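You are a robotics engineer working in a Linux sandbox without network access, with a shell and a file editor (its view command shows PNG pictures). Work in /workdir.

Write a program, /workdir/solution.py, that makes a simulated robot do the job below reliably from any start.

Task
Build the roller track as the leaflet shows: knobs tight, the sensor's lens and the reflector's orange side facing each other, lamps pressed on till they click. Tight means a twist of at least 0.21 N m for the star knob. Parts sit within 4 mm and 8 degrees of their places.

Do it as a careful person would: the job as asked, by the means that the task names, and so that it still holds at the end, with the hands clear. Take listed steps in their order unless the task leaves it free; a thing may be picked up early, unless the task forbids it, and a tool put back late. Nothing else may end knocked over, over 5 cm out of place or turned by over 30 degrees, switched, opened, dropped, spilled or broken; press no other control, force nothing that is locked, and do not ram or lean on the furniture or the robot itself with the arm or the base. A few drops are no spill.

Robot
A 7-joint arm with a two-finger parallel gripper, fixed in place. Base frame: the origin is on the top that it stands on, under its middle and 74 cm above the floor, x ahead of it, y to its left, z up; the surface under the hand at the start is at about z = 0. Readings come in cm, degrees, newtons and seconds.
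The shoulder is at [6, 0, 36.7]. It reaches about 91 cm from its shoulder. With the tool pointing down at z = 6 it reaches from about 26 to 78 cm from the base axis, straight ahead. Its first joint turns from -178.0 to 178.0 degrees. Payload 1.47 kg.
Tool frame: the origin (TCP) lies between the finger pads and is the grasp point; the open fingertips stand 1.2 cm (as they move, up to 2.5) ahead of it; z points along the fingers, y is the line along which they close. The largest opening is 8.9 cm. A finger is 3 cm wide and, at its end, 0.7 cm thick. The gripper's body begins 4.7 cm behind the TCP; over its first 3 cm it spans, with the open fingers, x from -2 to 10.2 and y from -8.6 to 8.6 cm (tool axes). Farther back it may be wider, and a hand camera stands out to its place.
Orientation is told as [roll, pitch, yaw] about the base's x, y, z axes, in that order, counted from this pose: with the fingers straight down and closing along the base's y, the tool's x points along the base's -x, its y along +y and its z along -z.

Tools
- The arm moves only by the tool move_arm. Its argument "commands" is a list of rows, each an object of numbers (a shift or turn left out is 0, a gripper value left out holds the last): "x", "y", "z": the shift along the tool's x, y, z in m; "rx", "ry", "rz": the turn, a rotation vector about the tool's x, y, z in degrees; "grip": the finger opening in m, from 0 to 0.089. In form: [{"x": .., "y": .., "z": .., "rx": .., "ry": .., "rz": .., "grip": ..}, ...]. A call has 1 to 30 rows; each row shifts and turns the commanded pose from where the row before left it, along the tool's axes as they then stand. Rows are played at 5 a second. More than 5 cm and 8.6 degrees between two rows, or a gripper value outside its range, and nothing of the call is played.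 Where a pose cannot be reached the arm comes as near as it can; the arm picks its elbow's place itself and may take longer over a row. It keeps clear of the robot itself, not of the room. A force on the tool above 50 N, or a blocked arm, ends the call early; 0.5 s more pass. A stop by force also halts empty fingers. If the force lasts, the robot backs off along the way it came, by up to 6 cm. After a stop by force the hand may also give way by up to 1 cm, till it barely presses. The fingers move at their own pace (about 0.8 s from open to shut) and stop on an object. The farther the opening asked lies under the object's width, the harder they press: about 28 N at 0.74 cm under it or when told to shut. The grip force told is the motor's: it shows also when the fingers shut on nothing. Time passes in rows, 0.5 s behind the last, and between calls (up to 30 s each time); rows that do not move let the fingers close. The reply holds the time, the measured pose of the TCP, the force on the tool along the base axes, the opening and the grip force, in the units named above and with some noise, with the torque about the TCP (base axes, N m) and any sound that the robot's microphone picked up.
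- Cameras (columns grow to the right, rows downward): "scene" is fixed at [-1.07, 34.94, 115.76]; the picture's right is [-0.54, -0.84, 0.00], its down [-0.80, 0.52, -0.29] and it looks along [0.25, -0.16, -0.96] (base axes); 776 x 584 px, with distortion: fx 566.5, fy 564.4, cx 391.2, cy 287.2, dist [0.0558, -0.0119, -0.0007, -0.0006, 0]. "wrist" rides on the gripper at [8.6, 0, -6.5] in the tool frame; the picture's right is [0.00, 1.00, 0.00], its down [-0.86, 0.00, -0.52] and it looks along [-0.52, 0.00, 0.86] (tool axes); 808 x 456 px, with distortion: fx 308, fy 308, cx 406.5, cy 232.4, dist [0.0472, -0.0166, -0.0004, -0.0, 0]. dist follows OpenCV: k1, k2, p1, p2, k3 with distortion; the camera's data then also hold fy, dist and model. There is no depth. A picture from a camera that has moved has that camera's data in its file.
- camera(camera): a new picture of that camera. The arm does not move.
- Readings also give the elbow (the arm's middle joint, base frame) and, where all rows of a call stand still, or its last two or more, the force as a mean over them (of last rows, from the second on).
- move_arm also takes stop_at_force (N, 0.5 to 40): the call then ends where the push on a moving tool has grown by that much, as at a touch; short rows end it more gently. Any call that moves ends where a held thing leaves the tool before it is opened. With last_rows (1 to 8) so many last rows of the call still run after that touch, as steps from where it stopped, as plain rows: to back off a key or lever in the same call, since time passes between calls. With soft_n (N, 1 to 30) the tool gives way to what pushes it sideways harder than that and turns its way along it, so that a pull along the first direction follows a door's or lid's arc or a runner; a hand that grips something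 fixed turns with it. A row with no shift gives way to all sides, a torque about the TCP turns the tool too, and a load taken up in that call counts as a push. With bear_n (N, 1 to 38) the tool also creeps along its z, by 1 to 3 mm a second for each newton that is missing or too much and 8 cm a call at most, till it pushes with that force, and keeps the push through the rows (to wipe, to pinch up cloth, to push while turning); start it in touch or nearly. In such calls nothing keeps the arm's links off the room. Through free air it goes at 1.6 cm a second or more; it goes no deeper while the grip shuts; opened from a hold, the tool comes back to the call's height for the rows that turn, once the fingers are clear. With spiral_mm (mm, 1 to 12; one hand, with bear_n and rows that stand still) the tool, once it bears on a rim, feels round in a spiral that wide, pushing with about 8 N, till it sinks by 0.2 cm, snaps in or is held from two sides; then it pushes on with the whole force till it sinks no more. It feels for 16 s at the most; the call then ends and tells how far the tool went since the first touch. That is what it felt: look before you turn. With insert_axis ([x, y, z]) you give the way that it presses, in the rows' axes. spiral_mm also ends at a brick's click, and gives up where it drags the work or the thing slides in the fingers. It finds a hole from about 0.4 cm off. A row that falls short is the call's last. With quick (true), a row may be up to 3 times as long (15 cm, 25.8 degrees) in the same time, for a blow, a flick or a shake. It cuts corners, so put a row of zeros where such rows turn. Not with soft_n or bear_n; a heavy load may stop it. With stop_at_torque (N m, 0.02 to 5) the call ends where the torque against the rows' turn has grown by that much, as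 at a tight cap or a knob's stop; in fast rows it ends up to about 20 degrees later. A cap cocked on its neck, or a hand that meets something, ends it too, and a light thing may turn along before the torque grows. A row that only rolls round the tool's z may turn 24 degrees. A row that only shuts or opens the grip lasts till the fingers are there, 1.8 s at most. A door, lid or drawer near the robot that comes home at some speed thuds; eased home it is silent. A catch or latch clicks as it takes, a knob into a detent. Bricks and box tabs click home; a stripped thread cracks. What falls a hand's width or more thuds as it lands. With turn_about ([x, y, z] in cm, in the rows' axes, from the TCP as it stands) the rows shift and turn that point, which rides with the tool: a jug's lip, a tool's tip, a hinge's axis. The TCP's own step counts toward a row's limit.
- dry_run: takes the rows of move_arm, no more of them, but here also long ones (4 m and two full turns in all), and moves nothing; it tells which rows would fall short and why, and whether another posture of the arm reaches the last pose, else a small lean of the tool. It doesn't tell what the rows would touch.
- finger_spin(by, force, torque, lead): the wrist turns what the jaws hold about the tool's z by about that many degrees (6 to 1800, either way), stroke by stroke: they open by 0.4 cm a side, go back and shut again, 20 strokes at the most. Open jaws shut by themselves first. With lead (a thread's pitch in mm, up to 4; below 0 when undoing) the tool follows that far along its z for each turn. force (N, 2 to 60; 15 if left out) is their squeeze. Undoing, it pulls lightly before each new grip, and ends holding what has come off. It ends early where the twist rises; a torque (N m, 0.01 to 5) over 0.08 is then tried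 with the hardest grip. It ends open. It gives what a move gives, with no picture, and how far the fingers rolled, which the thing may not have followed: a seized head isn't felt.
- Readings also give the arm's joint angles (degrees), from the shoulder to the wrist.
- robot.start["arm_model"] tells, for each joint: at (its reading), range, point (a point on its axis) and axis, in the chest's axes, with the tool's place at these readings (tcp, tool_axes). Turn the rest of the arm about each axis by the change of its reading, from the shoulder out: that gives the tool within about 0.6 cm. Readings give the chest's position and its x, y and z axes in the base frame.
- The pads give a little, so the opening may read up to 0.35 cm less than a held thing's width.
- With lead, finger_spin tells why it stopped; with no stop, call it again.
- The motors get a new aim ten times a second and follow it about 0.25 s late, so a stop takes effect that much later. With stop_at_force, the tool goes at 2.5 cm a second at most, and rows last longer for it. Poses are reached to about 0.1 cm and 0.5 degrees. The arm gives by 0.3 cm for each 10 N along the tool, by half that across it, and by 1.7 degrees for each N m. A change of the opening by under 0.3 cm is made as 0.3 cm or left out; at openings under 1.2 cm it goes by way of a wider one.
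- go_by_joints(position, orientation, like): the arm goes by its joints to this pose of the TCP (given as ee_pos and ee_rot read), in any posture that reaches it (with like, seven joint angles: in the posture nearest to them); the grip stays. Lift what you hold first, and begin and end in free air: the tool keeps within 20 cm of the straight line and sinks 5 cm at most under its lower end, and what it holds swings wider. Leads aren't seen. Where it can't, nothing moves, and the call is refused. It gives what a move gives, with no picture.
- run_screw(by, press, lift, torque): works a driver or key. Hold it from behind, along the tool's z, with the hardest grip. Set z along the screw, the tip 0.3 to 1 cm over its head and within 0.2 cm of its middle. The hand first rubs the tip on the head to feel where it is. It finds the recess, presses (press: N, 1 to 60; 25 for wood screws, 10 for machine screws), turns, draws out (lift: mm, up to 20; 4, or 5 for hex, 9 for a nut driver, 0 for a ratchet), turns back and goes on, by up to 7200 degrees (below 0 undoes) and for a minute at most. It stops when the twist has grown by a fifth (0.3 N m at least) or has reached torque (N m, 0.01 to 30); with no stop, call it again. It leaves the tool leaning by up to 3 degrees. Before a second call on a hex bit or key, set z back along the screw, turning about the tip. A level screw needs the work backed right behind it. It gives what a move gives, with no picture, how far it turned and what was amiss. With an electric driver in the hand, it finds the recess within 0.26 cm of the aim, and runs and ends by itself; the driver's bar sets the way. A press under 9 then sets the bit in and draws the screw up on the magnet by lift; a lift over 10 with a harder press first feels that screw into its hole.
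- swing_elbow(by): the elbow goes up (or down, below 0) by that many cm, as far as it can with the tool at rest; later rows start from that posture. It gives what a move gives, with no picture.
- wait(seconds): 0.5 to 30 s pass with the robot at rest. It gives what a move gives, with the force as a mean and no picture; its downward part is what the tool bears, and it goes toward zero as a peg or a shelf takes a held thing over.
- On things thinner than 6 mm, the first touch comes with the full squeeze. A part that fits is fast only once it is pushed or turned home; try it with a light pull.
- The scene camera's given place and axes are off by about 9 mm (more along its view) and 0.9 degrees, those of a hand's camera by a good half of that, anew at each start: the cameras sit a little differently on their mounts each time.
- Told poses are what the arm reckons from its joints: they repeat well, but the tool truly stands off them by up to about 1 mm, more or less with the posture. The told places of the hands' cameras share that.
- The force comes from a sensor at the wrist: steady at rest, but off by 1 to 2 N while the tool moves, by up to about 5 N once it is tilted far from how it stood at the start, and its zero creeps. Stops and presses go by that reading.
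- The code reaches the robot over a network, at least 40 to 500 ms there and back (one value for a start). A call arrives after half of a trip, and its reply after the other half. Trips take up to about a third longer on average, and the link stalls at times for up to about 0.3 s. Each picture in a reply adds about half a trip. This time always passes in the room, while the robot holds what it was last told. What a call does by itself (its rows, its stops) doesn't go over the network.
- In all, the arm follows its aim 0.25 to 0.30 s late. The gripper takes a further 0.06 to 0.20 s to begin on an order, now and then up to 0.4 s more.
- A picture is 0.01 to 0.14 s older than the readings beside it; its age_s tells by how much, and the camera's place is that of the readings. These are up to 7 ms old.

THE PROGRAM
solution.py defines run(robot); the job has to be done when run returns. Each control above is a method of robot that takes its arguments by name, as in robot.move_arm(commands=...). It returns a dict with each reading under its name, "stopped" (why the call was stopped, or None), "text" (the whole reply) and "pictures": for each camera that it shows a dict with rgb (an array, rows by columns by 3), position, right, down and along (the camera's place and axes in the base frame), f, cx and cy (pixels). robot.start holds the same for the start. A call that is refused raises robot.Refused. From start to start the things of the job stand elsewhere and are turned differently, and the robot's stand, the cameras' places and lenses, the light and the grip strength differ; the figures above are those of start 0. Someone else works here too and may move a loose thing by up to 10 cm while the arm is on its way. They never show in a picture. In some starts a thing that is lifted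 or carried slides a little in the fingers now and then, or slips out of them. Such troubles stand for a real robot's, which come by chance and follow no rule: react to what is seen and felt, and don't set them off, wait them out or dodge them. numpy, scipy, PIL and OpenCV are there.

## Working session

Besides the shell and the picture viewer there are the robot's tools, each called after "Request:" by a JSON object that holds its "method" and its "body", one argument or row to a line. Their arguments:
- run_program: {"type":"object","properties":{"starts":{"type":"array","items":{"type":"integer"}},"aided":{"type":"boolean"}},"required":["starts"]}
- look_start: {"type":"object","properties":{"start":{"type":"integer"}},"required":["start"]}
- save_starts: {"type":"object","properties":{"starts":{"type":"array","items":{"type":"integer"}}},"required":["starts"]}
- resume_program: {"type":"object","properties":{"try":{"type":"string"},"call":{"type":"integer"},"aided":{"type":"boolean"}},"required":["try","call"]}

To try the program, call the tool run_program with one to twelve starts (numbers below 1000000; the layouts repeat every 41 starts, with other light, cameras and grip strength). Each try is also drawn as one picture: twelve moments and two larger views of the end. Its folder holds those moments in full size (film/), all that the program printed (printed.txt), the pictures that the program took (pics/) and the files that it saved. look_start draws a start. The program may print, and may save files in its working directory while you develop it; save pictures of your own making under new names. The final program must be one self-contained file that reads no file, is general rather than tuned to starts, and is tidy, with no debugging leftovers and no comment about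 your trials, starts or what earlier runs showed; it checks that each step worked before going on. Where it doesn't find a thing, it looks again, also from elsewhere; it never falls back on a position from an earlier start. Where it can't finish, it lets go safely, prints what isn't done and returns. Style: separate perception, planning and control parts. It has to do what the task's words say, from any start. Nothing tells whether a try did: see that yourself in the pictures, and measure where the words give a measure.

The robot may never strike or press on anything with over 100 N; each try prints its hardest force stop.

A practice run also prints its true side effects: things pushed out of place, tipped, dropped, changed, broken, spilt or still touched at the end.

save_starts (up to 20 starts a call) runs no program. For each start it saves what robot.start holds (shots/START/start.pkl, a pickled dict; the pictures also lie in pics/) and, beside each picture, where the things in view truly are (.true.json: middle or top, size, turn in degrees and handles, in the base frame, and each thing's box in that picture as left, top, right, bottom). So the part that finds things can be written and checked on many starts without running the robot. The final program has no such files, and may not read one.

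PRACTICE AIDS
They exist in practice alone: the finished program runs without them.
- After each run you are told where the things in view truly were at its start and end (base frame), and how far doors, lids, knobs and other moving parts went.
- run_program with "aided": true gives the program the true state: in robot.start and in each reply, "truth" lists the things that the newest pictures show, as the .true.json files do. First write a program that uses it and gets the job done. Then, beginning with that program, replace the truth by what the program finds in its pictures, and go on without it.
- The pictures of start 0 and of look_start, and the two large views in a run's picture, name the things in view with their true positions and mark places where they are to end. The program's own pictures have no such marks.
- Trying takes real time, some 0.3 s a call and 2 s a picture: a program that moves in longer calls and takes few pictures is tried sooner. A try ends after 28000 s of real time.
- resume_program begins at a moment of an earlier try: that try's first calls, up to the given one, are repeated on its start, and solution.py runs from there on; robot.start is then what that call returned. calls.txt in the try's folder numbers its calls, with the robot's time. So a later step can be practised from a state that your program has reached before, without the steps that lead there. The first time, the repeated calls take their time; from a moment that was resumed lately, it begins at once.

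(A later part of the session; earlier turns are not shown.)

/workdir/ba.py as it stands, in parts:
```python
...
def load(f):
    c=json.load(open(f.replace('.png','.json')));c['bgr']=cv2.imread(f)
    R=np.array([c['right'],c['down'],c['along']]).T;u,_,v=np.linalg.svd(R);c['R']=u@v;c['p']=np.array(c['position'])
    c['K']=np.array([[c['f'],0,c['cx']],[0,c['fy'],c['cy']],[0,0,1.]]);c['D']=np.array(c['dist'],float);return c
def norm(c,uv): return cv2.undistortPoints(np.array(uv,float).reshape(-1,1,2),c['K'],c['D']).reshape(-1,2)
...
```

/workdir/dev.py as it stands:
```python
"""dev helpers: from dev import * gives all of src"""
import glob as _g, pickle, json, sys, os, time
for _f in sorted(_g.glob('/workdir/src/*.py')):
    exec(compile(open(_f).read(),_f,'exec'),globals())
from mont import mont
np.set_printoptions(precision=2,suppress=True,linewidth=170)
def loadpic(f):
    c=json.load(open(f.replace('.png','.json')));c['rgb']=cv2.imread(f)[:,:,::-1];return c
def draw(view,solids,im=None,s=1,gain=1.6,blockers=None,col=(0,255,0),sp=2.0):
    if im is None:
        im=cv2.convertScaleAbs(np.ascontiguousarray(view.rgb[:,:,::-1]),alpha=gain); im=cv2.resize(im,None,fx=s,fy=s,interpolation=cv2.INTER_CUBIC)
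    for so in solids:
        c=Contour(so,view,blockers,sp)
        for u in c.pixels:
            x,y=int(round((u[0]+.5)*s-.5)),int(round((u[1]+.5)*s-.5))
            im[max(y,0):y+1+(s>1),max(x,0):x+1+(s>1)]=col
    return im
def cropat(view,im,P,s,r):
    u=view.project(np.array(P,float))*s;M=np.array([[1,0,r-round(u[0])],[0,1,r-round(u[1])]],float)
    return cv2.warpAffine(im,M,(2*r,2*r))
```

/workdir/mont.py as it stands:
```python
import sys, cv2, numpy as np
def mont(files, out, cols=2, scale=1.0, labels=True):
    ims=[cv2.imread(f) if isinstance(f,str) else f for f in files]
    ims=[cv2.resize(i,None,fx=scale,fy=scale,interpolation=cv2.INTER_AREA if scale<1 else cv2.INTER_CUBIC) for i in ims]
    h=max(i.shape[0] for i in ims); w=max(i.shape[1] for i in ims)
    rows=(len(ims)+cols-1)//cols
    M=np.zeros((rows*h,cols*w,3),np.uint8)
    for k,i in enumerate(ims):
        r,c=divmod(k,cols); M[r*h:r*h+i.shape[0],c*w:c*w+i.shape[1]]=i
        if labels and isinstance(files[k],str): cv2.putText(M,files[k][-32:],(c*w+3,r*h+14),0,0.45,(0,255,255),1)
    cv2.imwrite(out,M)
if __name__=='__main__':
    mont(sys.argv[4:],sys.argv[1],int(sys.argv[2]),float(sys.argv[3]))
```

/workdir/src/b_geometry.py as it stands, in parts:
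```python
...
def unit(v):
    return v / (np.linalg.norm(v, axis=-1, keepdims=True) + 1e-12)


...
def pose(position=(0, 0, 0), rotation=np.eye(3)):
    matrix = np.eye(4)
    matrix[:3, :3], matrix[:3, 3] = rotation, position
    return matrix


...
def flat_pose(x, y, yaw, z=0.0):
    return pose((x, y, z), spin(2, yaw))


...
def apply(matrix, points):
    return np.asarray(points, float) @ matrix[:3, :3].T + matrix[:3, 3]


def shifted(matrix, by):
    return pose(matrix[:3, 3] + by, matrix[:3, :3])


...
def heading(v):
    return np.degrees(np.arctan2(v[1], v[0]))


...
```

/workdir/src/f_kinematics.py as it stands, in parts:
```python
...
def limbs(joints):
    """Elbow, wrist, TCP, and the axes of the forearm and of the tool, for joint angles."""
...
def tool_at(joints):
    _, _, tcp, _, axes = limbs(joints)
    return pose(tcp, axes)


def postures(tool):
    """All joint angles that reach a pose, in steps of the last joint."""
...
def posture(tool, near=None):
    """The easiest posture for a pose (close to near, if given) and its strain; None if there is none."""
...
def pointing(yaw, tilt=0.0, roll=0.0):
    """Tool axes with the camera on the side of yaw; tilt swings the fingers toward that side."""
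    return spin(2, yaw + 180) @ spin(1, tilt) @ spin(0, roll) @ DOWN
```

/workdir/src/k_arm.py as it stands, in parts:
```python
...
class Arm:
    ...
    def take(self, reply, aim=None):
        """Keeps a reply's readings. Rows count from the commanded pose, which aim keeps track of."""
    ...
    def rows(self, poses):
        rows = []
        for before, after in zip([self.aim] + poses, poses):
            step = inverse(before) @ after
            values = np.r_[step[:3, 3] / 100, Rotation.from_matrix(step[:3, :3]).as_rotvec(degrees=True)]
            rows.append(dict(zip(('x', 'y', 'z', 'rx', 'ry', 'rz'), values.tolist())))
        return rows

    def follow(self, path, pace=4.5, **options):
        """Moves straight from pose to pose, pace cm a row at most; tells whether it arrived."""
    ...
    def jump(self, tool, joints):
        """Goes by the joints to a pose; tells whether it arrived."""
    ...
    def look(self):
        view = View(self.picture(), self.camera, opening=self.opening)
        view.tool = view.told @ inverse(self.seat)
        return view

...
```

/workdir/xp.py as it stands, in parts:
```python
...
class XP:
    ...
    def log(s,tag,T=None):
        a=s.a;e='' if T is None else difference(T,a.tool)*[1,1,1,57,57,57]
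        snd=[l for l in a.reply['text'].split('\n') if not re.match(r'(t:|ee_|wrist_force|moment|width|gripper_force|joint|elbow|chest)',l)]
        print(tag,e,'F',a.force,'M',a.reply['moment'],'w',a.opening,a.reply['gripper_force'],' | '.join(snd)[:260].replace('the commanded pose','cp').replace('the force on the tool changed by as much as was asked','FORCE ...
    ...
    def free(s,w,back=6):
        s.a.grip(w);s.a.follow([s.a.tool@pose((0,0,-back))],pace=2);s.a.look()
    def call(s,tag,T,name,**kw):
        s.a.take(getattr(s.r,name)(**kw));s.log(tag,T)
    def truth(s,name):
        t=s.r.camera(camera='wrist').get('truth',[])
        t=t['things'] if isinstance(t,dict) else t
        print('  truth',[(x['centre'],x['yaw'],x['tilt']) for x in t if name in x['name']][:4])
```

```bash
cd /workdir && cat > v/t.py <<'E'
from dev import *
for d,z in ((14.5,11.3),(16.6,11.3),(16.6,20),(19,11.3)):
    T=pose((6+d,0,z),pointing(0));Q=postures(T);Q=Q[(Q[:,0]>-100)&(Q[:,0]<100)|(Q[:,1]>=0)]
    Q=postures(T)
    print(d,z,len(Q))
    for q in Q[(Q[:,6]%12==6)&(Q[:,6]>0)]:
        e,w=limbs(q)[:2]
        if e[2]>38: print('  ',q.round(0),'elbow',e.round(0),'wrist',w.round(0))
E
./py v/t.py; grep -h "joints allow" -r runs/015_start0/printed.txt | head -3; tail -8 runs/015_start0/printed.txt
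```

```text
14.5 11.3 176
   [  83.   39. -105.  175. -110.  -41.   90.] elbow [13. 17. 60.] wrist [21. -8. 36.]
   [  88.   26. -109.  173. -122.  -30.  102.] elbow [11. 11. 64.] wrist [22. -7. 36.]
   [  92.   19. -111.  170. -132.  -25.  114.] elbow [11.  8. 65.] wrist [24. -7. 36.]
   [  96.   14. -112.  168. -141.  -22.  126.] elbow [10.  6. 66.] wrist [25. -6. 36.]
   [ 100.   11. -113.  167. -150.  -20.  138.] elbow [10.  4. 66.] wrist [26. -5. 36.]
   [ 105.    7. -115.  165. -159.  -19.  150.] elbow [10.  3. 66.] wrist [27. -4. 36.]
   [ 116.    5. -122.  165. -167.  -18.  162.] elbow [10.  2. 66.] wrist [28. -2. 36.]
   [ -97.  -39.   75.  175. -110.  -41.   90.] elbow [13. 17. 60.] wrist [21. -8. 36.]
   [ -92.  -26.   71.  173. -122.  -30.  102.] elbow [11. 11. 64.] wrist [22. -7. 36.]
   [ -88.  -19.   69.  170. -132.  -25.  114.] elbow [11.  8. 65.] wrist [24. -7. 36.]
   [ -84.  -14.   68.  168. -141.  -22.  126.] elbow [10.  6. 66.] wrist [25. -6. 36.]
   [ -80.  -11.   67.  167. -150.  -20.  138.] elbow [10.  4. 66.] wrist [26. -5. 36.]
   [ -75.   -7.   65.  165. -159.  -19.  150.] elbow [10.  3. 66.] wrist [27. -4. 36.]
   [ -64.   -5.   58.  165. -167.  -18.  162.] elbow [10.  2. 66.] wrist [28. -2. 36.]
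16.6 11.3 172
   [  79.   45.  -98.  172. -106.  -47.   90.] elbow [15. 19. 58.] wrist [23. -8. 36.]
   [  81.   28. -101.  169. -119.  -32.  102.] elbow [13. 12. 63.] wrist [24. -7. 36.]
   [  83.   20. -101.  167. -130.  -26.  114.] elbow [12.  8. 65.] wrist [26. -7. 36.]
   [  83.   15.  -99.  164. -139.  -23.  126.] elbow [12.  6. 65.] wrist [27. -6. 36.]
   [  83.   11.  -95.  163. -149.  -21.  138.] elbow [12.  4. 66.] wrist [28. -5. 36.]
   [  81.    7.  -90.  161. -158.  -20.  150.] elbow [12.  3. 66.] wrist [29. -4. 36.]
   [  75.    4.  -81.  161. -167.  -19.  162.] elbow [12.  2. 66.] wrist [30. -2. 36.]
   [-101.  -45.   82.  172. -106.  -47.   90.] elbow [15. 19. 58.] wrist [23. -8. 36.]
   [ -99.  -28.   79.  169. -119.  -32.  102.] elbow [13. 12. 63.] wrist [24. -7. 36.]
   [ -97.  -20.   79.  167. -130.  -26.  114.] elbow [12.  8. 65.] wrist [26. -7. 36.]
   [ -97.  -15.   81.  164. -139.  -23.  126.] elbow [12.  6. 65.] wrist [27. -6. 36.]
   [ -97.  -11.   85.  163. -149.  -21.  138.] elbow [12.  4. 66.] wrist [28. -5. 36.]
   [ -99.   -7.   90.  161. -158.  -20.  150.] elbow [12.  3. 66.] wrist [29. -4. 36.]
   [-105.   -4.   99.  161. -167.  -19.  162.] elbow [12.  2. 66.] wrist [30. -2. 36.]
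16.6 20 182
   [  80.   78. -116.  168. -118.  -83.   90.] elbow [16. 27. 45.] wrist [23. -8. 45.]
   [  89.   60. -120.  166. -126.  -67.  102.] elbow [11. 24. 54.] wrist [24. -7. 45.]
   [  98.   46. -124.  164. -134.  -57.  114.] elbow [ 8. 20. 59.] wrist [26. -7. 45.]
   [ 107.   37. -128.  162. -142.  -50.  126.] elbow [ 6. 15. 62.] wrist [27. -6. 45.]
   [ 118.   29. -134.  160. -151.  -45.  138.] elbow [ 4. 12. 64.] wrist [28. -5. 45.]
   [ 131.   23. -143.  159. -159.  -42.  150.] elbow [ 3.  8. 65.] wrist [29. -4. 45.]
   [ 148.   19. -155.  158. -167.  -40.  162.] elbow [ 3.  5. 66.] wrist [30. -2. 45.]
   [-100.  -78.   64.  168. -118.  -83.   90.] elbow [16. 27. 45.] wrist [23. -8. 45.]
   [ -91.  -60.   60.  166. -126.  -67.  102.] elbow [11. 24. 54.] wrist [24. -7. 45.]
   [ -82.  -46.   56.  164. -134.  -57.  114.] elbow [ 8. 20. 59.] wrist [26. -7. 45.]
   [ -73.  -37.   52.  162. -142.  -50.  126.] elbow [ 6. 15. 62.] wrist [27. -6. 45.]
   [ -62.  -29.   46.  160. -151.  -45.  138.] elbow [ 4. 12. 64.] wrist [28. -5. 45.]
   [ -49.  -23.   37.  159. -159.  -42.  150.] elbow [ 3.  8. 65.] wrist [29. -4. 45.]
   [ -32.  -19.   25.  158. -167.  -40.  162.] elbow [ 3.  5. 66.] wrist [30. -2. 45.]
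19 11.3 164
   [  75.   56.  -92.  167. -100.  -58.   90.] elbow [17. 22. 53.] wrist [25. -8. 36.]
   [  75.   32.  -93.  165. -116.  -36.  102.] elbow [15. 14. 62.] wrist [27. -7. 36.]
   [  74.   22.  -91.  162. -127.  -29.  114.] elbow [14.  9. 64.] wrist [28. -7. 36.]
   [  71.   17.  -86.  160. -137.  -25.  126.] elbow [14.  7. 65.] wrist [29. -6. 36.]
   [  67.   12.  -78.  158. -147.  -23.  138.] elbow [14.  5. 65.] wrist [31. -5. 36.]
   [  58.    9.  -67.  157. -157.  -21.  150.] elbow [14.  3. 65.] wrist [32. -4. 36.]
   [  44.    6.  -49.  156. -166.  -20.  162.] elbow [14.  2. 65.] wrist [32. -2. 36.]
   [-105.  -56.   88.  167. -100.  -58.   90.] elbow [17. 22. 53.] wrist [25. -8. 36.]
   [-105.  -32.   87.  165. -116.  -36.  102.] elbow [15. 14. 62.] wrist [27. -7. 36.]
   [-106.  -22.   89.  162. -127.  -29.  114.] elbow [14.  9. 64.] wrist [28. -7. 36.]
   [-109.  -17.   94.  160. -137.  -25.  126.] elbow [14.  7. 65.] wrist [29. -6. 36.]
   [-113.  -12.  102.  158. -147.  -23.  138.] elbow [14.  5. 65.] wrist [31. -5. 36.]
   [-122.   -9.  113.  157. -157.  -21.  150.] elbow [14.  3. 65.] wrist [32. -4. 36.]
   [-136.   -6.  131.  156. -166.  -20.  162.] elbow [14.  2. 65.] wrist [32. -2. 36.]
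  truth [([39.1, -31.3, 2.7], -53.0, 90), ([14.7, -25.6, 2.7], -17.0, 90), ([48.1, -25.9, 2.0], -46.0, 0)]
shut [-0.02  0.01 -0.02  0.1   0.2   0.2 ] F [0.3 0.3 0.1] M [-0.05, 0.05, 0.0] w 2.9 27.9 mean force: [0.1, 0.34, -0.01] t 264.3
[  95.28  -11.88  -75.58  162.45  149.91  -23.42 -132.  ] False [-27.1   6.1  -4.8 114.2   0.4  60.  -32.3] it found no way there; nothing moved
down [ 0.96 -0.33 -0.18 -0.3  -0.1  -0.4 ] F [ 5.2 -2.1  1.9] M [-0.06, -0.25, 0.0] w 2.9 27.7 out of reach, approached as far as the arm can: row 30 (row 30: joint 4 at its end (1 is at the shoulder); short by 0.3 cm and 0.0 degrees) t 278.8
[ 50.2 -88.3 -89.3 181.2 -89.6  88.5  51.7] [120.0, -170.0]
spin [   0.57   -0.27   -0.43   -1.44    0.06 -114.31] F [0.  0.3 0. ] M [-0.01, 0.01, 0.0] w 3.04 27.9 fingers rolled: 164.0 | strokes: 8 | stopped: the arm has no room for the strokes t 331.2
  truth [([39.1, -31.3, 2.7], -53.0, 90), ([14.7, -25.6, 2.7], -17.0, 90), ([22.6, 1.0, 8.2], 151.0, 1)]
[ 51.5 -88.9 -90.  180.9 -89.5  90.  167.3]
```

```bash
cd /workdir && grep -h "fingers rolled" runs/01[0-4]_start0/printed.txt | cut -c1-330; cat > v/t.py <<'E'
from dev import *
def dev_(a,b):
    Q=a+np.linspace(0,1,30)[:,None]*(b-a);t=limbs(Q)[2];d=unit(t[-1]-t[0]);r=t-t[0];s=np.clip(r@d,0,np.linalg.norm(r[-1]))
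    return np.linalg.norm(r-s[:,None]*d,axis=1).max().round(1),(min(t[0,2],t[-1,2])-t[:,2].min()).round(1)
a=np.array([-27.1,6.1,-4.8,114.2,.4,60,-32.3]);b=np.array([95.28,-11.88,-75.58,162.45,149.91,-23.42,-132.])
T=shifted(tool_at(b),(0,0,8));c=posture(T,b)[0];print(c,dev_(a,c),dev_(a,b))
for q in ([0,-10,0,140,0,0,0],[0,-10,0,140,150,0,-150],[0,-20,0,140,150,0,-150],[0,-10,0,150,160,-30,-150],[0,0,0,120,0,0,0]):
    q=np.array(q,float);print(q,tool_at(q)[:3,3],tool_at(q)[:3,2],dev_(a,q),dev_(q,c))
E
./py v/t.py
```

```text
spin [-0.01 -0.03  1.    0.1  -0.1   0.2 ] F [ 0.1  0.3 -0.3] M [-0.04, 0.01, 0.0] w 0.0 22.7 mean force: [0.16, 0.32, -0.16] | fingers rolled: 0.0 | strokes: 0 | stopped: the jaws are shut, and hold nothing t 287.4
spin [-0.01 -0.03  1.    0.1  -0.1   0.2 ] F [ 0.2  0.4 -0.1] M [-0.05, 0.04, 0.01] w 0.0 23.7 mean force: [0.15, 0.28, -0.2] | fingers rolled: 0.0 | strokes: 0 | stopped: the jaws are shut, and hold nothing t 289.5
spin [-0.01 -0.03  1.    0.1  -0.1   0.2 ] F [ 0.4  0.  -0.2] M [0.0, 0.05, 0.0] w 0.0 23.2 mean force: [0.14, 0.26, -0.2] | fingers rolled: 0.0 | strokes: 0 | stopped: the jaws are shut, and hold nothing t 291.7
spin [ 0.03  0.19 -0.21 -0.1   0.2  -0.1 ] F [ 0.1  0.2 -0.1] M [-0.04, 0.01, 0.0] w 4.49 0.0 mean force: [0.03, 0.24, -0.07] | fingers rolled: 360.0 | strokes: 4 t 308.3
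spin [  -0.05    0.18   -0.65    0.32    0.63 -159.07] F [ 0.1  0.4 -0.4] M [-0.05, 0.03, 0.0] w 4.49 0.0 mean force: [0.01, 0.32, -0.26] | fingers rolled: 1060.0 | strokes: 7 t 372.5
spin [-0.04  0.15 -0.92  0.73 -0.01 30.54] F [0.2 0.8 0. ] M [-0.11, 0.03, 0.01] w 4.52 0.1 mean force: [0.14, 0.7, -0.11] | fingers rolled: 747.0 | strokes: 7 | stopped: the twist at the wrist rose to the torque asked for t 441.7
spin [-0.01  0.18 -0.93  0.44 -0.1  28.55] F [0.1 0.7 0. ] M [-0.09, 0.02, 0.0] w 4.46 0.0 mean force: [0.2, 0.58, 0.07] | fingers rolled: 0.0 | strokes: 2 | stopped: the twist at the wrist rose to the torque asked for t 453.4
[  66.08  -27.51  -43.37  159.48  153.11  -44.52 -134.  ] (np.float64(22.3), np.float64(0.0)) (np.float64(21.3), np.float64(0.0))
[  0. -10.   0. 140.   0.   0.   0.] [61.09  0.   40.35] [ 0.77  0.   -0.64] (np.float64(4.1), np.float64(0.0)) (np.float64(7.6), np.float64(0.0))
[   0.  -10.    0.  140.  150.    0. -150.] [51.98 -3.8  29.48] [ 0.77  0.   -0.64] (np.float64(13.3), np.float64(0.0)) (np.float64(2.0), np.float64(0.0))
[   0.  -20.    0.  140.  150.    0. -150.] [52.53 -3.8  37.58] [ 0.87  0.   -0.5 ] (np.float64(11.8), np.float64(0.0)) (np.float64(3.6), np.float64(0.0))
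[   0.  -10.    0.  150.  160.  -30. -150.] [31.71 -6.47 20.32] [ 0.2  -0.17 -0.97] (np.float64(16.3), np.float64(0.0)) (np.float64(1.4), np.float64(0.0))
[  0.   0.   0. 120.   0.   0.   0.] [69.96  0.   49.83] [ 0.87  0.   -0.5 ] (np.float64(5.6), np.float64(0.0)) (np.float64(7.9), np.float64(0.0))
```

```bash
cd /workdir && tail -22 runs/015_start0/calls.txt | cut -c1-200; grep -n "finger_spin" runs/01[34]_start0/calls.txt | cut -c1-200; grep -n "rail" -B3 runs/015_start0/printed.txt | cut -c1-300
```

```text
149 252.5 s move_arm
150 254.0 s move_arm
151 254.1 s camera
152 254.2 s camera
153 255.0 s move_arm
154 257.3 s go_by_joints
155 258.1 s move_arm
156 260.1 s move_arm
157 260.1 s camera
158 263.1 s move_arm
159 264.3 s move_arm
160 265.9 s move_arm
161 266.0 s camera
162 267.6 s move_arm
163 271.2 s move_arm
164 271.3 s camera
165 278.8 s move_arm
166 331.2 s finger_spin
167 331.3 s camera
168 332.5 s move_arm
169 333.7 s move_arm
170 333.8 s camera
runs/013_start0/calls.txt:173:173 287.4 s finger_spin
runs/013_start0/calls.txt:175:175 289.5 s finger_spin
runs/013_start0/calls.txt:177:177 291.7 s finger_spin
runs/014_start0/calls.txt:181:181 308.3 s finger_spin
runs/014_start0/calls.txt:183:183 372.5 s finger_spin
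runs/014_start0/calls.txt:185:185 441.7 s finger_spin
runs/014_start0/calls.txt:187:187 453.4 s finger_spin
```

```bash
cd /workdir && cat > solution.py <<'E'
import sys
sys.path.insert(0,'/workdir')
from xp import *
def run(robot):
    x=XP(robot);a=x.a
    def goq(q):
        q=np.array(q,float);ok=a.jump(tool_at(q),q);print('goq',ok,q,a.joints,getattr(a,'refusal',''),a.reply['t'])
    S=apply(F0,(-10,-11.8,7.3+4.9));out=heading(S-SHOULDER)
    T=pose(S,pointing(out+122));Q=postures(shifted(T,(0,0,5)));Q=Q[(Q[:,4]<-100)&(abs(Q[:,6]-8)<1.5)];print(Q);q=Q[np.argmin(abs(Q[:,0]-a.joints[0])+abs(Q[:,2]))]
    goq((a.joints+q)/2);goq(q)
    a.follow([shifted(T,(0,0,1))]);a.look();a.follow([shifted(T,(0,0,-.4))],pace=.15,stop_at_force=7);x.log('down',T);print(a.joints,a.reply.get("joints allow a turn about the tool's z of"))
    for by in (150,300,1080,1080):
        x.call('spin',T,'finger_spin',by=by,force=20,torque=0.3,lead=1.25);x.truth('knob');print(a.joints,a.reply.get("joints allow a turn about the tool's z of"))
    x.free(5)
E
cat > v/t.py <<'E'
from dev import *
F0=flat_pose(32.53,13.98,0)
S=apply(F0,(-10,-11.8,7.3+4.9));out=heading(S-SHOULDER)
T=pose(S,pointing(out+122));Q=postures(shifted(T,(0,0,5)));Q=Q[(Q[:,4]<-100)&(abs(Q[:,6]-8)<1.5)];print(Q)
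a=np.array([-27.1,6.1,-4.8,114.2,.4,60,-32.3]);q=Q[np.argmin(abs(Q[:,0]-a[0])+abs(Q[:,2]))]
print(limbs(a+np.linspace(0,1,9)[:,None]*(q-a))[2])
E
./py v/t.py
```

```text
[[ 115.15   27.83 -124.9   162.58 -143.62  -40.2     8.  ]
 [ -64.85  -27.83   55.1   162.58 -143.62  -40.2     8.  ]]
[[ 47.89 -25.97  29.99]
 [ 49.15 -28.56  31.79]
 [ 51.96 -27.94  34.46]
 [ 54.86 -23.57  36.32]
 [ 55.99 -16.18  35.79]
 [ 53.65  -7.74  32.18]
 [ 46.91  -0.77  26.27]
 [ 36.02   2.73  20.31]
 [ 22.53   2.18  17.2 ]]
```

Request:
{"method": "resume_program", "body": {
  "try": "015_start0",
  "call": 162,
  "aided": true
}}

```text
start 0: the program ran to its end; ended at 310 s after 21 calls; force stops 0; side effects: none; picture: runs/016_start0/film.png
truly, at the start (base frame, cm): steel roller middle [21.5, 42.9, 1.2], turned 27.0 degrees; steel roller middle [32.1, 51.7, 2.4], turned -5.0 degrees; steel roller middle [40.5, 51.0, 2.4], turned -5.0 degrees; steel roller middle [44.7, 50.6, 2.4], turned -5.0 degrees; steel roller middle [53.0, 49.8, 2.4], turned -5.0 degrees; steel roller middle [57.2, 49.5, 2.4], turned -5.0 degrees; brake roller middle [36.3, 51.3, 2.4], turned -5.0 degrees; brake roller middle [48.8, 50.2, 2.4], turned -5.0 degrees; end stop middle [60.6, 49.2, 4.3], turned -5.0 degrees; guide rail middle [35.5, -11.7, 1.2], turned 0.0 degrees; guide rail middle [34.1, -18.2, 1.2], turned 1.0 degrees; parcel sensor middle [20.2, -33.4, 5.2], turned -61.0 degrees; reflector middle [28.4, -28.3, 5.2], turned 174.0 degrees; star knob middle [38.9, -31.0, 2.7], turned -119.0 degrees; star knob middle [14.6, -25.6, 2.7], turned 64.0 degrees; star knob middle [57.5, -13.9, 1.5], turned -133.0 degrees
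truly, at the end (base frame, cm): steel roller middle [21.5, 42.9, 1.2], turned 27.0 degrees; steel roller middle [32.1, 51.7, 2.4], turned -5.0 degrees; steel roller middle [40.5, 51.0, 2.4], turned -5.0 degrees; steel roller middle [44.7, 50.6, 2.4], turned -5.0 degrees; steel roller middle [53.0, 49.8, 2.4], turned -5.0 degrees; steel roller middle [57.2, 49.5, 2.4], turned -5.0 degrees; brake roller middle [36.3, 51.3, 2.4], turned -5.0 degrees; brake roller middle [48.8, 50.2, 2.4], turned -5.0 degrees; end stop middle [32.7, -4.5, 6.5], turned 90.0 degrees; guide rail middle [35.5, -11.7, 1.2], turned 0.0 degrees; guide rail middle [34.1, -18.2, 1.2], turned 1.0 degrees; parcel sensor middle [20.0, 10.1, 8.2], turned 90.0 degrees; reflector middle [45.1, 10.1, 8.2], turned -91.0 degrees; star knob middle [39.1, -31.3, 2.7], turned -53.0 degrees; star knob middle [14.7, -25.6, 2.7], turned -17.0 degrees; star knob middle [47.6, -14.2, 1.6], turned 90.0 degrees
[[ 115.15   27.83 -124.9   162.58 -143.62  -40.2     8.  ]
 [ -64.85  -27.83   55.1   162.58 -143.62  -40.2     8.  ]]
goq True [-45.97 -10.86  25.15 138.39 -71.61   9.9  -12.15] [-40.6 -10.4  20.2 138.2 -72.8  11.  -11.4]  269.9
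goq False [ -64.85  -27.83   55.1   162.58 -143.62  -40.2     8.  ] [-40.6 -10.4  20.2 138.2 -72.8  11.  -11.4] it found no way there; nothing moved 269.9
down [ 1.2  -0.47  0.32 -0.2  -0.54 -1.7 ] F [ 0.2  0.2 -0.1] M [-0.03, 0.03, 0.0] w 0.0 22.8 out of reach, approached as far as the arm can: row 1 (row 1: joint 4 at its end (1 is at the shoulder); short by 1.2 cm and 1.0 degrees) t 299.1
[ 49.8 -93.1 -89.1 181.1 -89.6  92.9 -77. ] [250.0, -40.0]
spin [ 1.21 -0.47  0.33 -0.2  -0.54 -1.7 ] F [-0.2  0.4 -0.1] M [-0.06, -0.03, 0.0] w 0.0 23.5 mean force: [0.02, 0.32, -0.08] | fingers rolled: 0.0 | strokes: 0 | stopped: the jaws are shut, and hold nothing t 301.2
  truth [([39.1, -31.3, 2.7], -53.0, 90), ([14.7, -25.6, 2.7], -17.0, 90), ([47.6, -14.2, 1.6], 90.0, 71)]
[ 49.7 -93.1 -89.1 181.1 -89.6  92.9 -77.1] None
spin [ 1.21 -0.47  0.33 -0.2  -0.54 -1.7 ] F [-0.1  0.4 -0.2] M [-0.06, -0.01, 0.0] w 0.0 22.8 mean force: [0.04, 0.3, -0.07] | fingers rolled: 0.0 | strokes: 0 | stopped: the jaws are shut, and hold nothing t 303.3
  truth [([39.1, -31.3, 2.7], -53.0, 90), ([14.7, -25.6, 2.7], -17.0, 90), ([47.6, -14.2, 1.6], 90.0, 71)]
[ 49.7 -93.1 -89.1 181.1 -89.6  92.9 -77.1] None
spin [ 1.21 -0.47  0.33 -0.2  -0.54 -1.7 ] F [ 0.   0.1 -0.2] M [-0.01, 0.0, -0.01] w 0.0 23.2 mean force: [0.0, 0.31, -0.06] | fingers rolled: 0.0 | strokes: 0 | stopped: the jaws are shut, and hold nothing t 305.5
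  truth [([39.1, -31.3, 2.7], -53.0, 90), ([14.7, -25.6, 2.7], -17.0, 90), ([47.6, -14.2, 1.6], 90.0, 71)]
[ 49.7 -93.1 -89.1 181.1 -89.6  92.9 -77.1] None
spin [ 1.21 -0.47  0.33 -0.2  -0.54 -1.7 ] F [0.  0.3 0. ] M [-0.05, 0.01, 0.0] w 0.0 22.8 mean force: [0.01, 0.32, -0.09] | fingers rolled: 0.0 | strokes: 0 | stopped: the jaws are shut, and hold nothing t 307.7
  truth [([39.1, -31.3, 2.7], -53.0, 90), ([14.7, -25.6, 2.7], -17.0, 90), ([47.6, -14.2, 1.6], 90.0, 71)]
[ 49.7 -93.1 -89.1 181.1 -89.6  92.9 -77.1] None
```

```bash
cd /workdir && cat > v/t.py <<'E'
from dev import *
s=pickle.load(open('runs/008_start6/survey.pkl','rb'))
ims=[]
for v in s['views']:
    print(v['tag'],v['tool'][:3,3],v['pic']['position'],v['pic']['along'],v['joints'])
    ims.append(cv2.imdecode(np.frombuffer(v['pic']['rgb'],np.uint8),1)[:,:,::-1].copy() if not hasattr(v['pic']['rgb'],'shape') or v['pic']['rgb'].ndim<3 else v['pic']['rgb'])
mont(ims,'v/m.png',2,1)
E
./py v/t.py
```

```text
survey [13.97 29.8  39.31] [14.72 32.72 49.71] [ 0.03  0.1  -0.99] [ 75.3 -67.8  -0.2 167.7  -0.6  43.    0.7]
survey [35.   29.08 39.97] [37.89 31.95 49.97] [-0. -0. -1.] [ 53.7 -35.7  -8.  148.5  -8.5  36.2   6.4]
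survey [35.82  7.99 39.46] [38.74  8.84 49.78] [ 0.1   0.02 -0.99] [ 27.6 -68.6 -11.1 166.7 -18.9  45.4  13.8]
survey [ 45.65 -10.47  40.01] [ 49.54 -11.54  50.03] [ 0.  0. -1.] [ 11.1 -38.7 -23.4 147.8 -25.6  39.1  19. ]
survey [ 27.83 -21.72  39.38] [ 29.93 -23.84  49.76] [ 0.07 -0.07 -0.99] [-18.3 -72.2 -21.3 165.5 -36.9  51.9  27.9]
survey [ 16.54 -39.69  39.96] [ 17.6  -43.59  49.93] [-0.  0. -1.] [-28.3 -46.4 -39.2 145.6 -45.2  48.2  33.3]
survey [ -1.94 -29.8   39.41] [ -2.66 -32.69  49.75] [-0.03 -0.1  -0.99] [-45.1 -89.  -34.2 161.6 -63.2  79.2  48.4]
```

```bash
cd /workdir && tail -24 runs/016_start0/calls.txt; ls runs/016_start0 runs/016_start0/pics runs/016_start0/film
```

```text
159 264.3 s move_arm
160 265.9 s move_arm
161 266.0 s camera
162 267.6 s move_arm
163 267.6 s camera
164 269.9 s go_by_joints
165 273.6 s move_arm
166 273.7 s camera
167 280.3 s move_arm
168 286.9 s move_arm
169 293.6 s move_arm
170 298.1 s move_arm
171 299.1 s move_arm
172 301.2 s finger_spin
173 301.2 s camera
174 303.3 s finger_spin
175 303.4 s camera
176 305.5 s finger_spin
177 305.5 s camera
178 307.7 s finger_spin
179 307.7 s camera
180 309.1 s move_arm
181 310.3 s move_arm
182 310.4 s camera
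runs/016_start0:
calls.txt
film
film.png
pics
printed.txt
solution.py

runs/016_start0/film:
00_0s.png
01_19s.png
02_40s.png
03_60s.png
04_81s.png
05_102s.png
06_131s.png
07_161s.png
08_190s.png
09_225s.png
10_266s.png
11_310s.png

runs/016_start0/pics:
195_wrist.json
195_wrist.png
199_wrist.json
199_wrist.png
208_wrist.json
208_wrist.png
210_wrist.json
210_wrist.png
212_wrist.json
212_wrist.png
214_wrist.json
214_wrist.png
217_wrist.json
217_wrist.png
```

View /workdir/runs/016_start0/film.png

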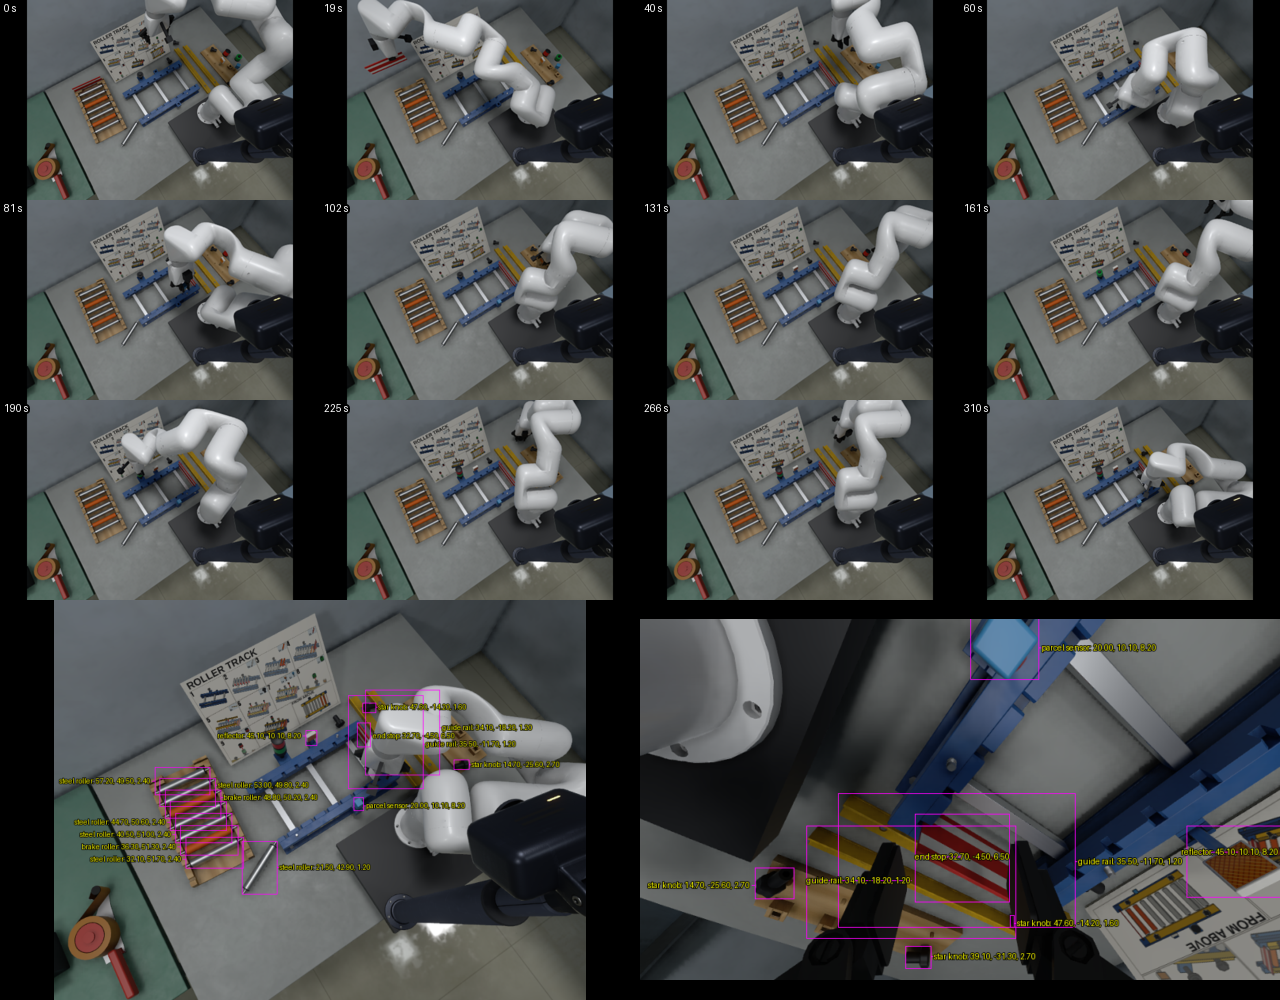

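```bash
cd /workdir && cat > solution.py <<'E'
import sys
sys.path.insert(0,'/workdir')
from xp import *
def run(robot):
    x=XP(robot);a=x.a
    def goq(q):
        a.refusal='';q=np.array(q,float);ok=a.jump(tool_at(q),q);print('goq',ok,q.round(0),a.joints.round(0),a.tool[:3,3].round(0),a.refusal,a.reply['t']);return ok
    def free(T):
        ang=Rotation.from_matrix(T[:3,:3]@DOWN).as_euler('xyz',degrees=True)
        try:
            a.take(robot.go_by_joints(position=T[:3,3].tolist(),orientation=ang.tolist()));print('free',a.joints,a.tool[:3,3],a.reply['t'])
        except robot.Refused as e: print('free refused',e)
    home=np.array([0,-10,0,130,0,50,0.])
    S=apply(F0,(-10,-11.8,7.3+4.9));out=heading(S-SHOULDER)
    goq(home)
    for h in (0,90):
        T=pose(S+(0,0,3),pointing(out+h))
        r=robot.dry_run(commands=a.rows([T]));print(r['text'])
        free(T);goq(home)
    T=pose(S+(0,0,3),pointing(out))
    Q=postures(T)
    for j7 in (162,-162):
        q=Q[Q[:,6]==j7];q=q[np.argmin(abs(q[:,0])+abs(q[:,2]))]
        q0=a.joints.copy();n=6
        for i in range(1,n+1):
            if not goq(q0+(q-q0)*i/n): break
        a.follow([T]);x.log('rows',T);print(a.joints)
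        a.follow([shifted(T,(0,0,-3))]);x.log('rows',T);print(a.joints);robot.camera(camera='scene')
        a.follow([shifted(T,(0,0,8))]);x.log('rows',T);print(a.joints)
        q0=a.joints.copy()
        for i in range(1,4): goq(q0+(home-q0)*i/3)
E
```

```text
(no output)
```

Request:
{"method": "run_program", "body": {
  "starts": [0],
  "aided": true
}}

```text
start 0: the program ran to its end; ended at 50 s after 34 calls; force stops 0; side effects: none; picture: runs/017_start0/film.png
truly, at the start (base frame, cm): steel roller middle [21.5, 42.9, 1.2], turned 27.0 degrees; steel roller middle [32.1, 51.7, 2.4], turned -5.0 degrees; steel roller middle [40.5, 51.0, 2.4], turned -5.0 degrees; steel roller middle [44.7, 50.6, 2.4], turned -5.0 degrees; steel roller middle [53.0, 49.8, 2.4], turned -5.0 degrees; steel roller middle [57.2, 49.5, 2.4], turned -5.0 degrees; brake roller middle [36.3, 51.3, 2.4], turned -5.0 degrees; brake roller middle [48.8, 50.2, 2.4], turned -5.0 degrees; end stop middle [60.6, 49.2, 4.3], turned -5.0 degrees; guide rail middle [35.5, -11.7, 1.2], turned 0.0 degrees; guide rail middle [34.1, -18.2, 1.2], turned 1.0 degrees; parcel sensor middle [20.2, -33.4, 5.2], turned -61.0 degrees; reflector middle [28.4, -28.3, 5.2], turned 174.0 degrees; star knob middle [38.9, -31.0, 2.7], turned -119.0 degrees; star knob middle [14.6, -25.6, 2.7], turned 64.0 degrees; star knob middle [57.5, -13.9, 1.5], turned -133.0 degrees
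truly, at the end (base frame, cm): steel roller middle [21.5, 42.9, 1.2], turned 27.0 degrees; steel roller middle [32.1, 51.7, 2.4], turned -5.0 degrees; steel roller middle [40.5, 51.0, 2.4], turned -5.0 degrees; steel roller middle [44.7, 50.6, 2.4], turned -5.0 degrees; steel roller middle [53.0, 49.8, 2.4], turned -5.0 degrees; steel roller middle [57.2, 49.5, 2.4], turned -5.0 degrees; brake roller middle [36.3, 51.3, 2.4], turned -5.0 degrees; brake roller middle [48.8, 50.2, 2.4], turned -5.0 degrees; end stop middle [60.6, 49.2, 4.3], turned -5.0 degrees; guide rail middle [35.5, -11.7, 1.2], turned 0.0 degrees; guide rail middle [34.1, -18.2, 1.2], turned 1.0 degrees; parcel sensor middle [20.2, -33.4, 5.2], turned -61.0 degrees; reflector middle [28.4, -28.3, 5.2], turned 174.0 degrees; star knob middle [38.9, -31.0, 2.7], turned -119.0 degrees; star knob middle [14.6, -25.6, 2.7], turned 64.0 degrees; star knob middle [57.5, -13.9, 1.5], turned -133.0 degrees
23.4
goq True [ -36.  -10.   38.  160. -167.  -29.  162.] [ -55.  -15.   52.  161. -156.  -30.  147.] [22.  2. 15.]  24.7
rows [-0.02 -0.02  0.    0.    0.   -0.11] F [ 0.3  0.2 -0.1] M [-0.03, 0.03, 0.01] w 8.88 0.0  t 25.5
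[ -55.3  -15.2   52.   161.2 -156.   -30.4  147.2]
rows [-0.08 -0.19 -1.21 -0.24  0.27 -0.11] F [ 0.2 -0.1 -0.1] M [0.01, 0.03, 0.0] w 8.88 0.1 stops so far: 1 | stopped in row 1: the arm was blocked (arm near the robot's body); cp is now the measured one t 26.7
[ -57.3  -10.5   56.2  160.8 -160.8  -26.7  153.7]
rows [ 0.    0.03  7.99 -0.22  0.17 -0.21] F [ 0.2  0.4 -0.1] M [-0.06, 0.02, -0.01] w 8.88 0.0 stops so far: 1 t 28.0
[ -49.1  -32.2   39.8  157.1 -154.6  -51.7  142.3]
goq True [ -33.  -25.   27.  148. -103.  -18.   95.] [ -34.  -25.   28.  148. -103.  -19.   95.] [49.  8. 34.]  29.8
goq True [-16. -17.  13. 139. -52.  16.  47.] [-14. -17.  12. 139. -52.  16.  47.] [58. -3. 41.]  31.6
goq True [  0. -10.   0. 130.   0.  50.   0.] [  2. -10.  -2. 130.  -1.  50.   0.] [51.  0. 33.]  33.3
goq True [ 10. -10.  -8. 135.  27.  37. -27.] [  9. -10.  -6. 135.  28.  37. -27.] [54.  6. 33.]  34.8
goq True [ 18. -10. -14. 140.  55.  24. -54.] [ 15. -10. -10. 140.  55.  24. -54.] [55.  7. 32.]  36.1
goq True [ 27. -10. -20. 145.  83.  11. -81.] [ 25. -10. -18. 145.  84.  11. -81.] [54.  3. 29.]  37.5
goq True [  35.  -10.  -26.  150.  111.   -3. -108.] [  34.  -10.  -25.  150.  110.   -2. -107.] [48. -0. 23.]  38.8
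goq True [  43.  -10.  -32.  155.  139.  -16. -135.] [  40.  -10.  -30.  155.  140.  -15. -136.] [36. -1. 18.]  40.2
goq True [  51.  -10.  -38.  160.  167.  -29. -162.] [  68.  -14.  -50.  161.  158.  -30. -150.] [23.  2. 15.]  41.5
rows [-0.01  0.03  0.01  0.1   0.01  0.09] F [ 0.4  0.3 -0.3] M [-0.03, 0.05, 0.0] w 8.88 0.1 stops so far: 1 t 42.3
[  68.2  -14.3  -50.7  160.9  157.8  -30.1 -149.8]
rows [-0.03 -0.08 -2.99 -0.01  0.1   0.09] F [ 0.2  0.5 -0.1] M [-0.08, 0.02, 0.0] w 8.88 0.0 stops so far: 1 t 43.1
[  91.2   -7.7  -75.7  161.1  160.   -22.1 -153.3]
rows [-0.03 -0.04  8.03  0.04 -0.3   0.09] F [0.1 0.  0. ] M [0.0, 0.02, 0.0] w 8.88 0.0 stops so far: 1 t 44.5
[  65.2  -33.3  -39.9  157.6  153.4  -52.  -140.2]
goq True [ 43. -26. -27. 148. 102. -18. -93.] [ 44. -26. -27. 149. 102. -18. -93.] [50. -0. 35.]  46.3
goq True [ 22. -18. -13. 139.  51.  16. -47.] [ 21. -18. -13. 139.  52.  16. -47.] [57.  7. 41.]  48.1
goq True [  0. -10.   0. 130.   0.  50.   0.] [  1. -10.  -1. 130.   0.  50.  -0.] [51. -0. 33.]  49.8
```

```bash
cd /workdir && head -22 runs/017_start0/printed.txt | cut -c1-600; ./py mont.py v/m.png 2 1 runs/017_start0/pics/*scene.png
```

```text
goq True [  0. -10.   0. 130.   0.  50.   0.] [  1. -10.  -1. 130.  -0.  50.   0.] [51. -0. 33.]  3.5
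would fall short: row 1 (row 1: joint 4 at its end (1 is at the shoulder); short by 0.6 cm and 0.0 degrees; another posture of the arm reaches the last pose)
free [  99.5  -45.1  -68.8  168.4  120.4  -50.4 -101.9] [22.51  2.21 15.2 ] 6.7
goq True [  0. -10.   0. 130.   0.  50.   0.] [  2. -10.  -2. 130.  -1.  50.   0.] [51. -0. 33.]  9.9
would fall short: row 1 (row 1: joint 4 at its end (1 is at the shoulder); short by 0.5 cm and 1.0 degrees; another posture of the arm reaches the last pose)
free [ 106.1   28.6 -117.2  164.9 -135.9  -37.9   31. ] [22.45  2.19 15.26] 13.4
goq True [  0. -10.   0. 130.   0.  50.   0.] [  0. -10.  -0. 130.   0.  50.   0.] [51.  0. 33.]  16.8
goq True [ -6. -10.   6. 135. -28.  37.  27.] [ -5. -10.   6. 135. -28.  37.  27.] [54. -4. 33.]  18.1
goq True [-12. -10.  12. 140. -56.  24.  54.] [-10. -10.  11. 140. -56.  24.  54.] [56. -2. 33.]  19.4
goq True [-18. -10.  19. 145. -83.  11.  81.] [-14. -10.  15. 145. -84.  11.  82.] [54.  3. 29.]  20.8
goq True [ -24.  -10.   25.  150. -111.   -3.  108.] [ -22.  -10.   23.  150. -111.   -2.  107.] [47.  8. 23.]  22.1
goq True [ -30.  -10.   31.  155. -139.  -16.  135.] [ -29.  -10.   30.  155. -139.  -16.  134.] [35.  8. 18.]  23.4
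goq True [ -36.  -10.   38.  160. -167.  -29.  162.] [ -55.  -15.   52.  161. -156.  -30.  147.] [22.  2. 15.]  24.7
rows [-0.02 -0.02  0.    0.    0.   -0.11] F [ 0.3  0.2 -0.1] M [-0.03, 0.03, 0.01] w 8.88 0.0  t 25.5
[ -55.3  -15.2   52.   161.2 -156.   -30.4  147.2]
rows [-0.08 -0.19 -1.21 -0.24  0.27 -0.11] F [ 0.2 -0.1 -0.1] M [0.01, 0.03, 0.0] w 8.88 0.1 stops so far: 1 | stopped in row 1: the arm was blocked (arm near the robot's body); cp is now the measured one t 26.7
[ -57.3  -10.5   56.2  160.8 -160.8  -26.7  153.7]
rows [ 0.    0.03  7.99 -0.22  0.17 -0.21] F [ 0.2  0.4 -0.1] M [-0.06, 0.02, -0.01] w 8.88 0.0 stops so far: 1 t 28.0
[ -49.1  -32.2   39.8  157.1 -154.6  -51.7  142.3]
goq True [ -33.  -25.   27.  148. -103.  -18.   95.] [ -34.  -25.   28.  148. -103.  -19.   95.] [49.  8. 34.]  29.8
goq True [-16. -17.  13. 139. -52.  16.  47.] [-14. -17.  12. 139. -52.  16.  47.] [58. -3. 41.]  31.6
goq True [  0. -10.   0. 130.   0.  50.   0.] [  2. -10.  -2. 130.  -1.  50.   0.] [51.  0. 33.]  33.3
```

View /workdir/v/m.png

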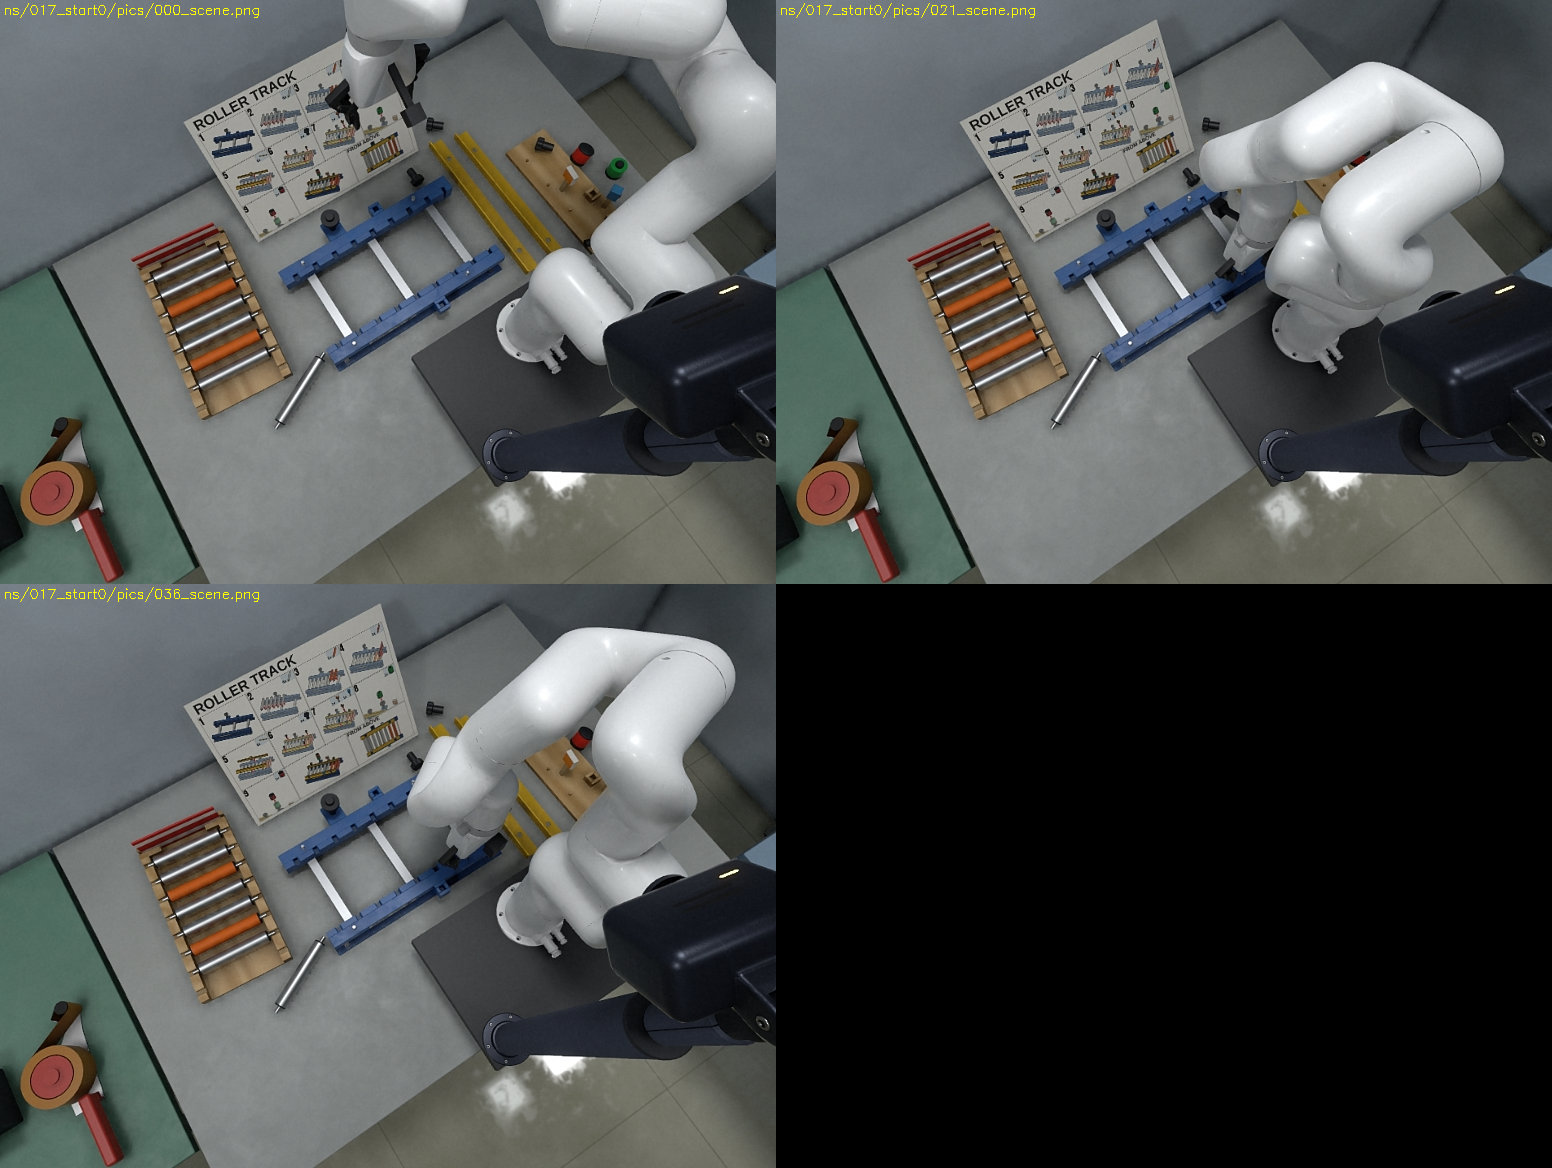

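```bash
cd /workdir
cat > v/t.py <<'E'
from dev import *
s=pickle.load(open('runs/008_start6/survey.pkl','rb'))
ims=[cv2.imdecode(np.frombuffer(v['pic']['rgb'],np.uint8),1)[:,:,::-1].copy() for v in s['views']]
ims.append(cv2.resize(cv2.imread('shots/6/pics/000_scene.png'),None,fx=.78,fy=.78))
mont(ims,'v/m.png',2,1)
E
./py v/t.py
```

```text
(no output)
```

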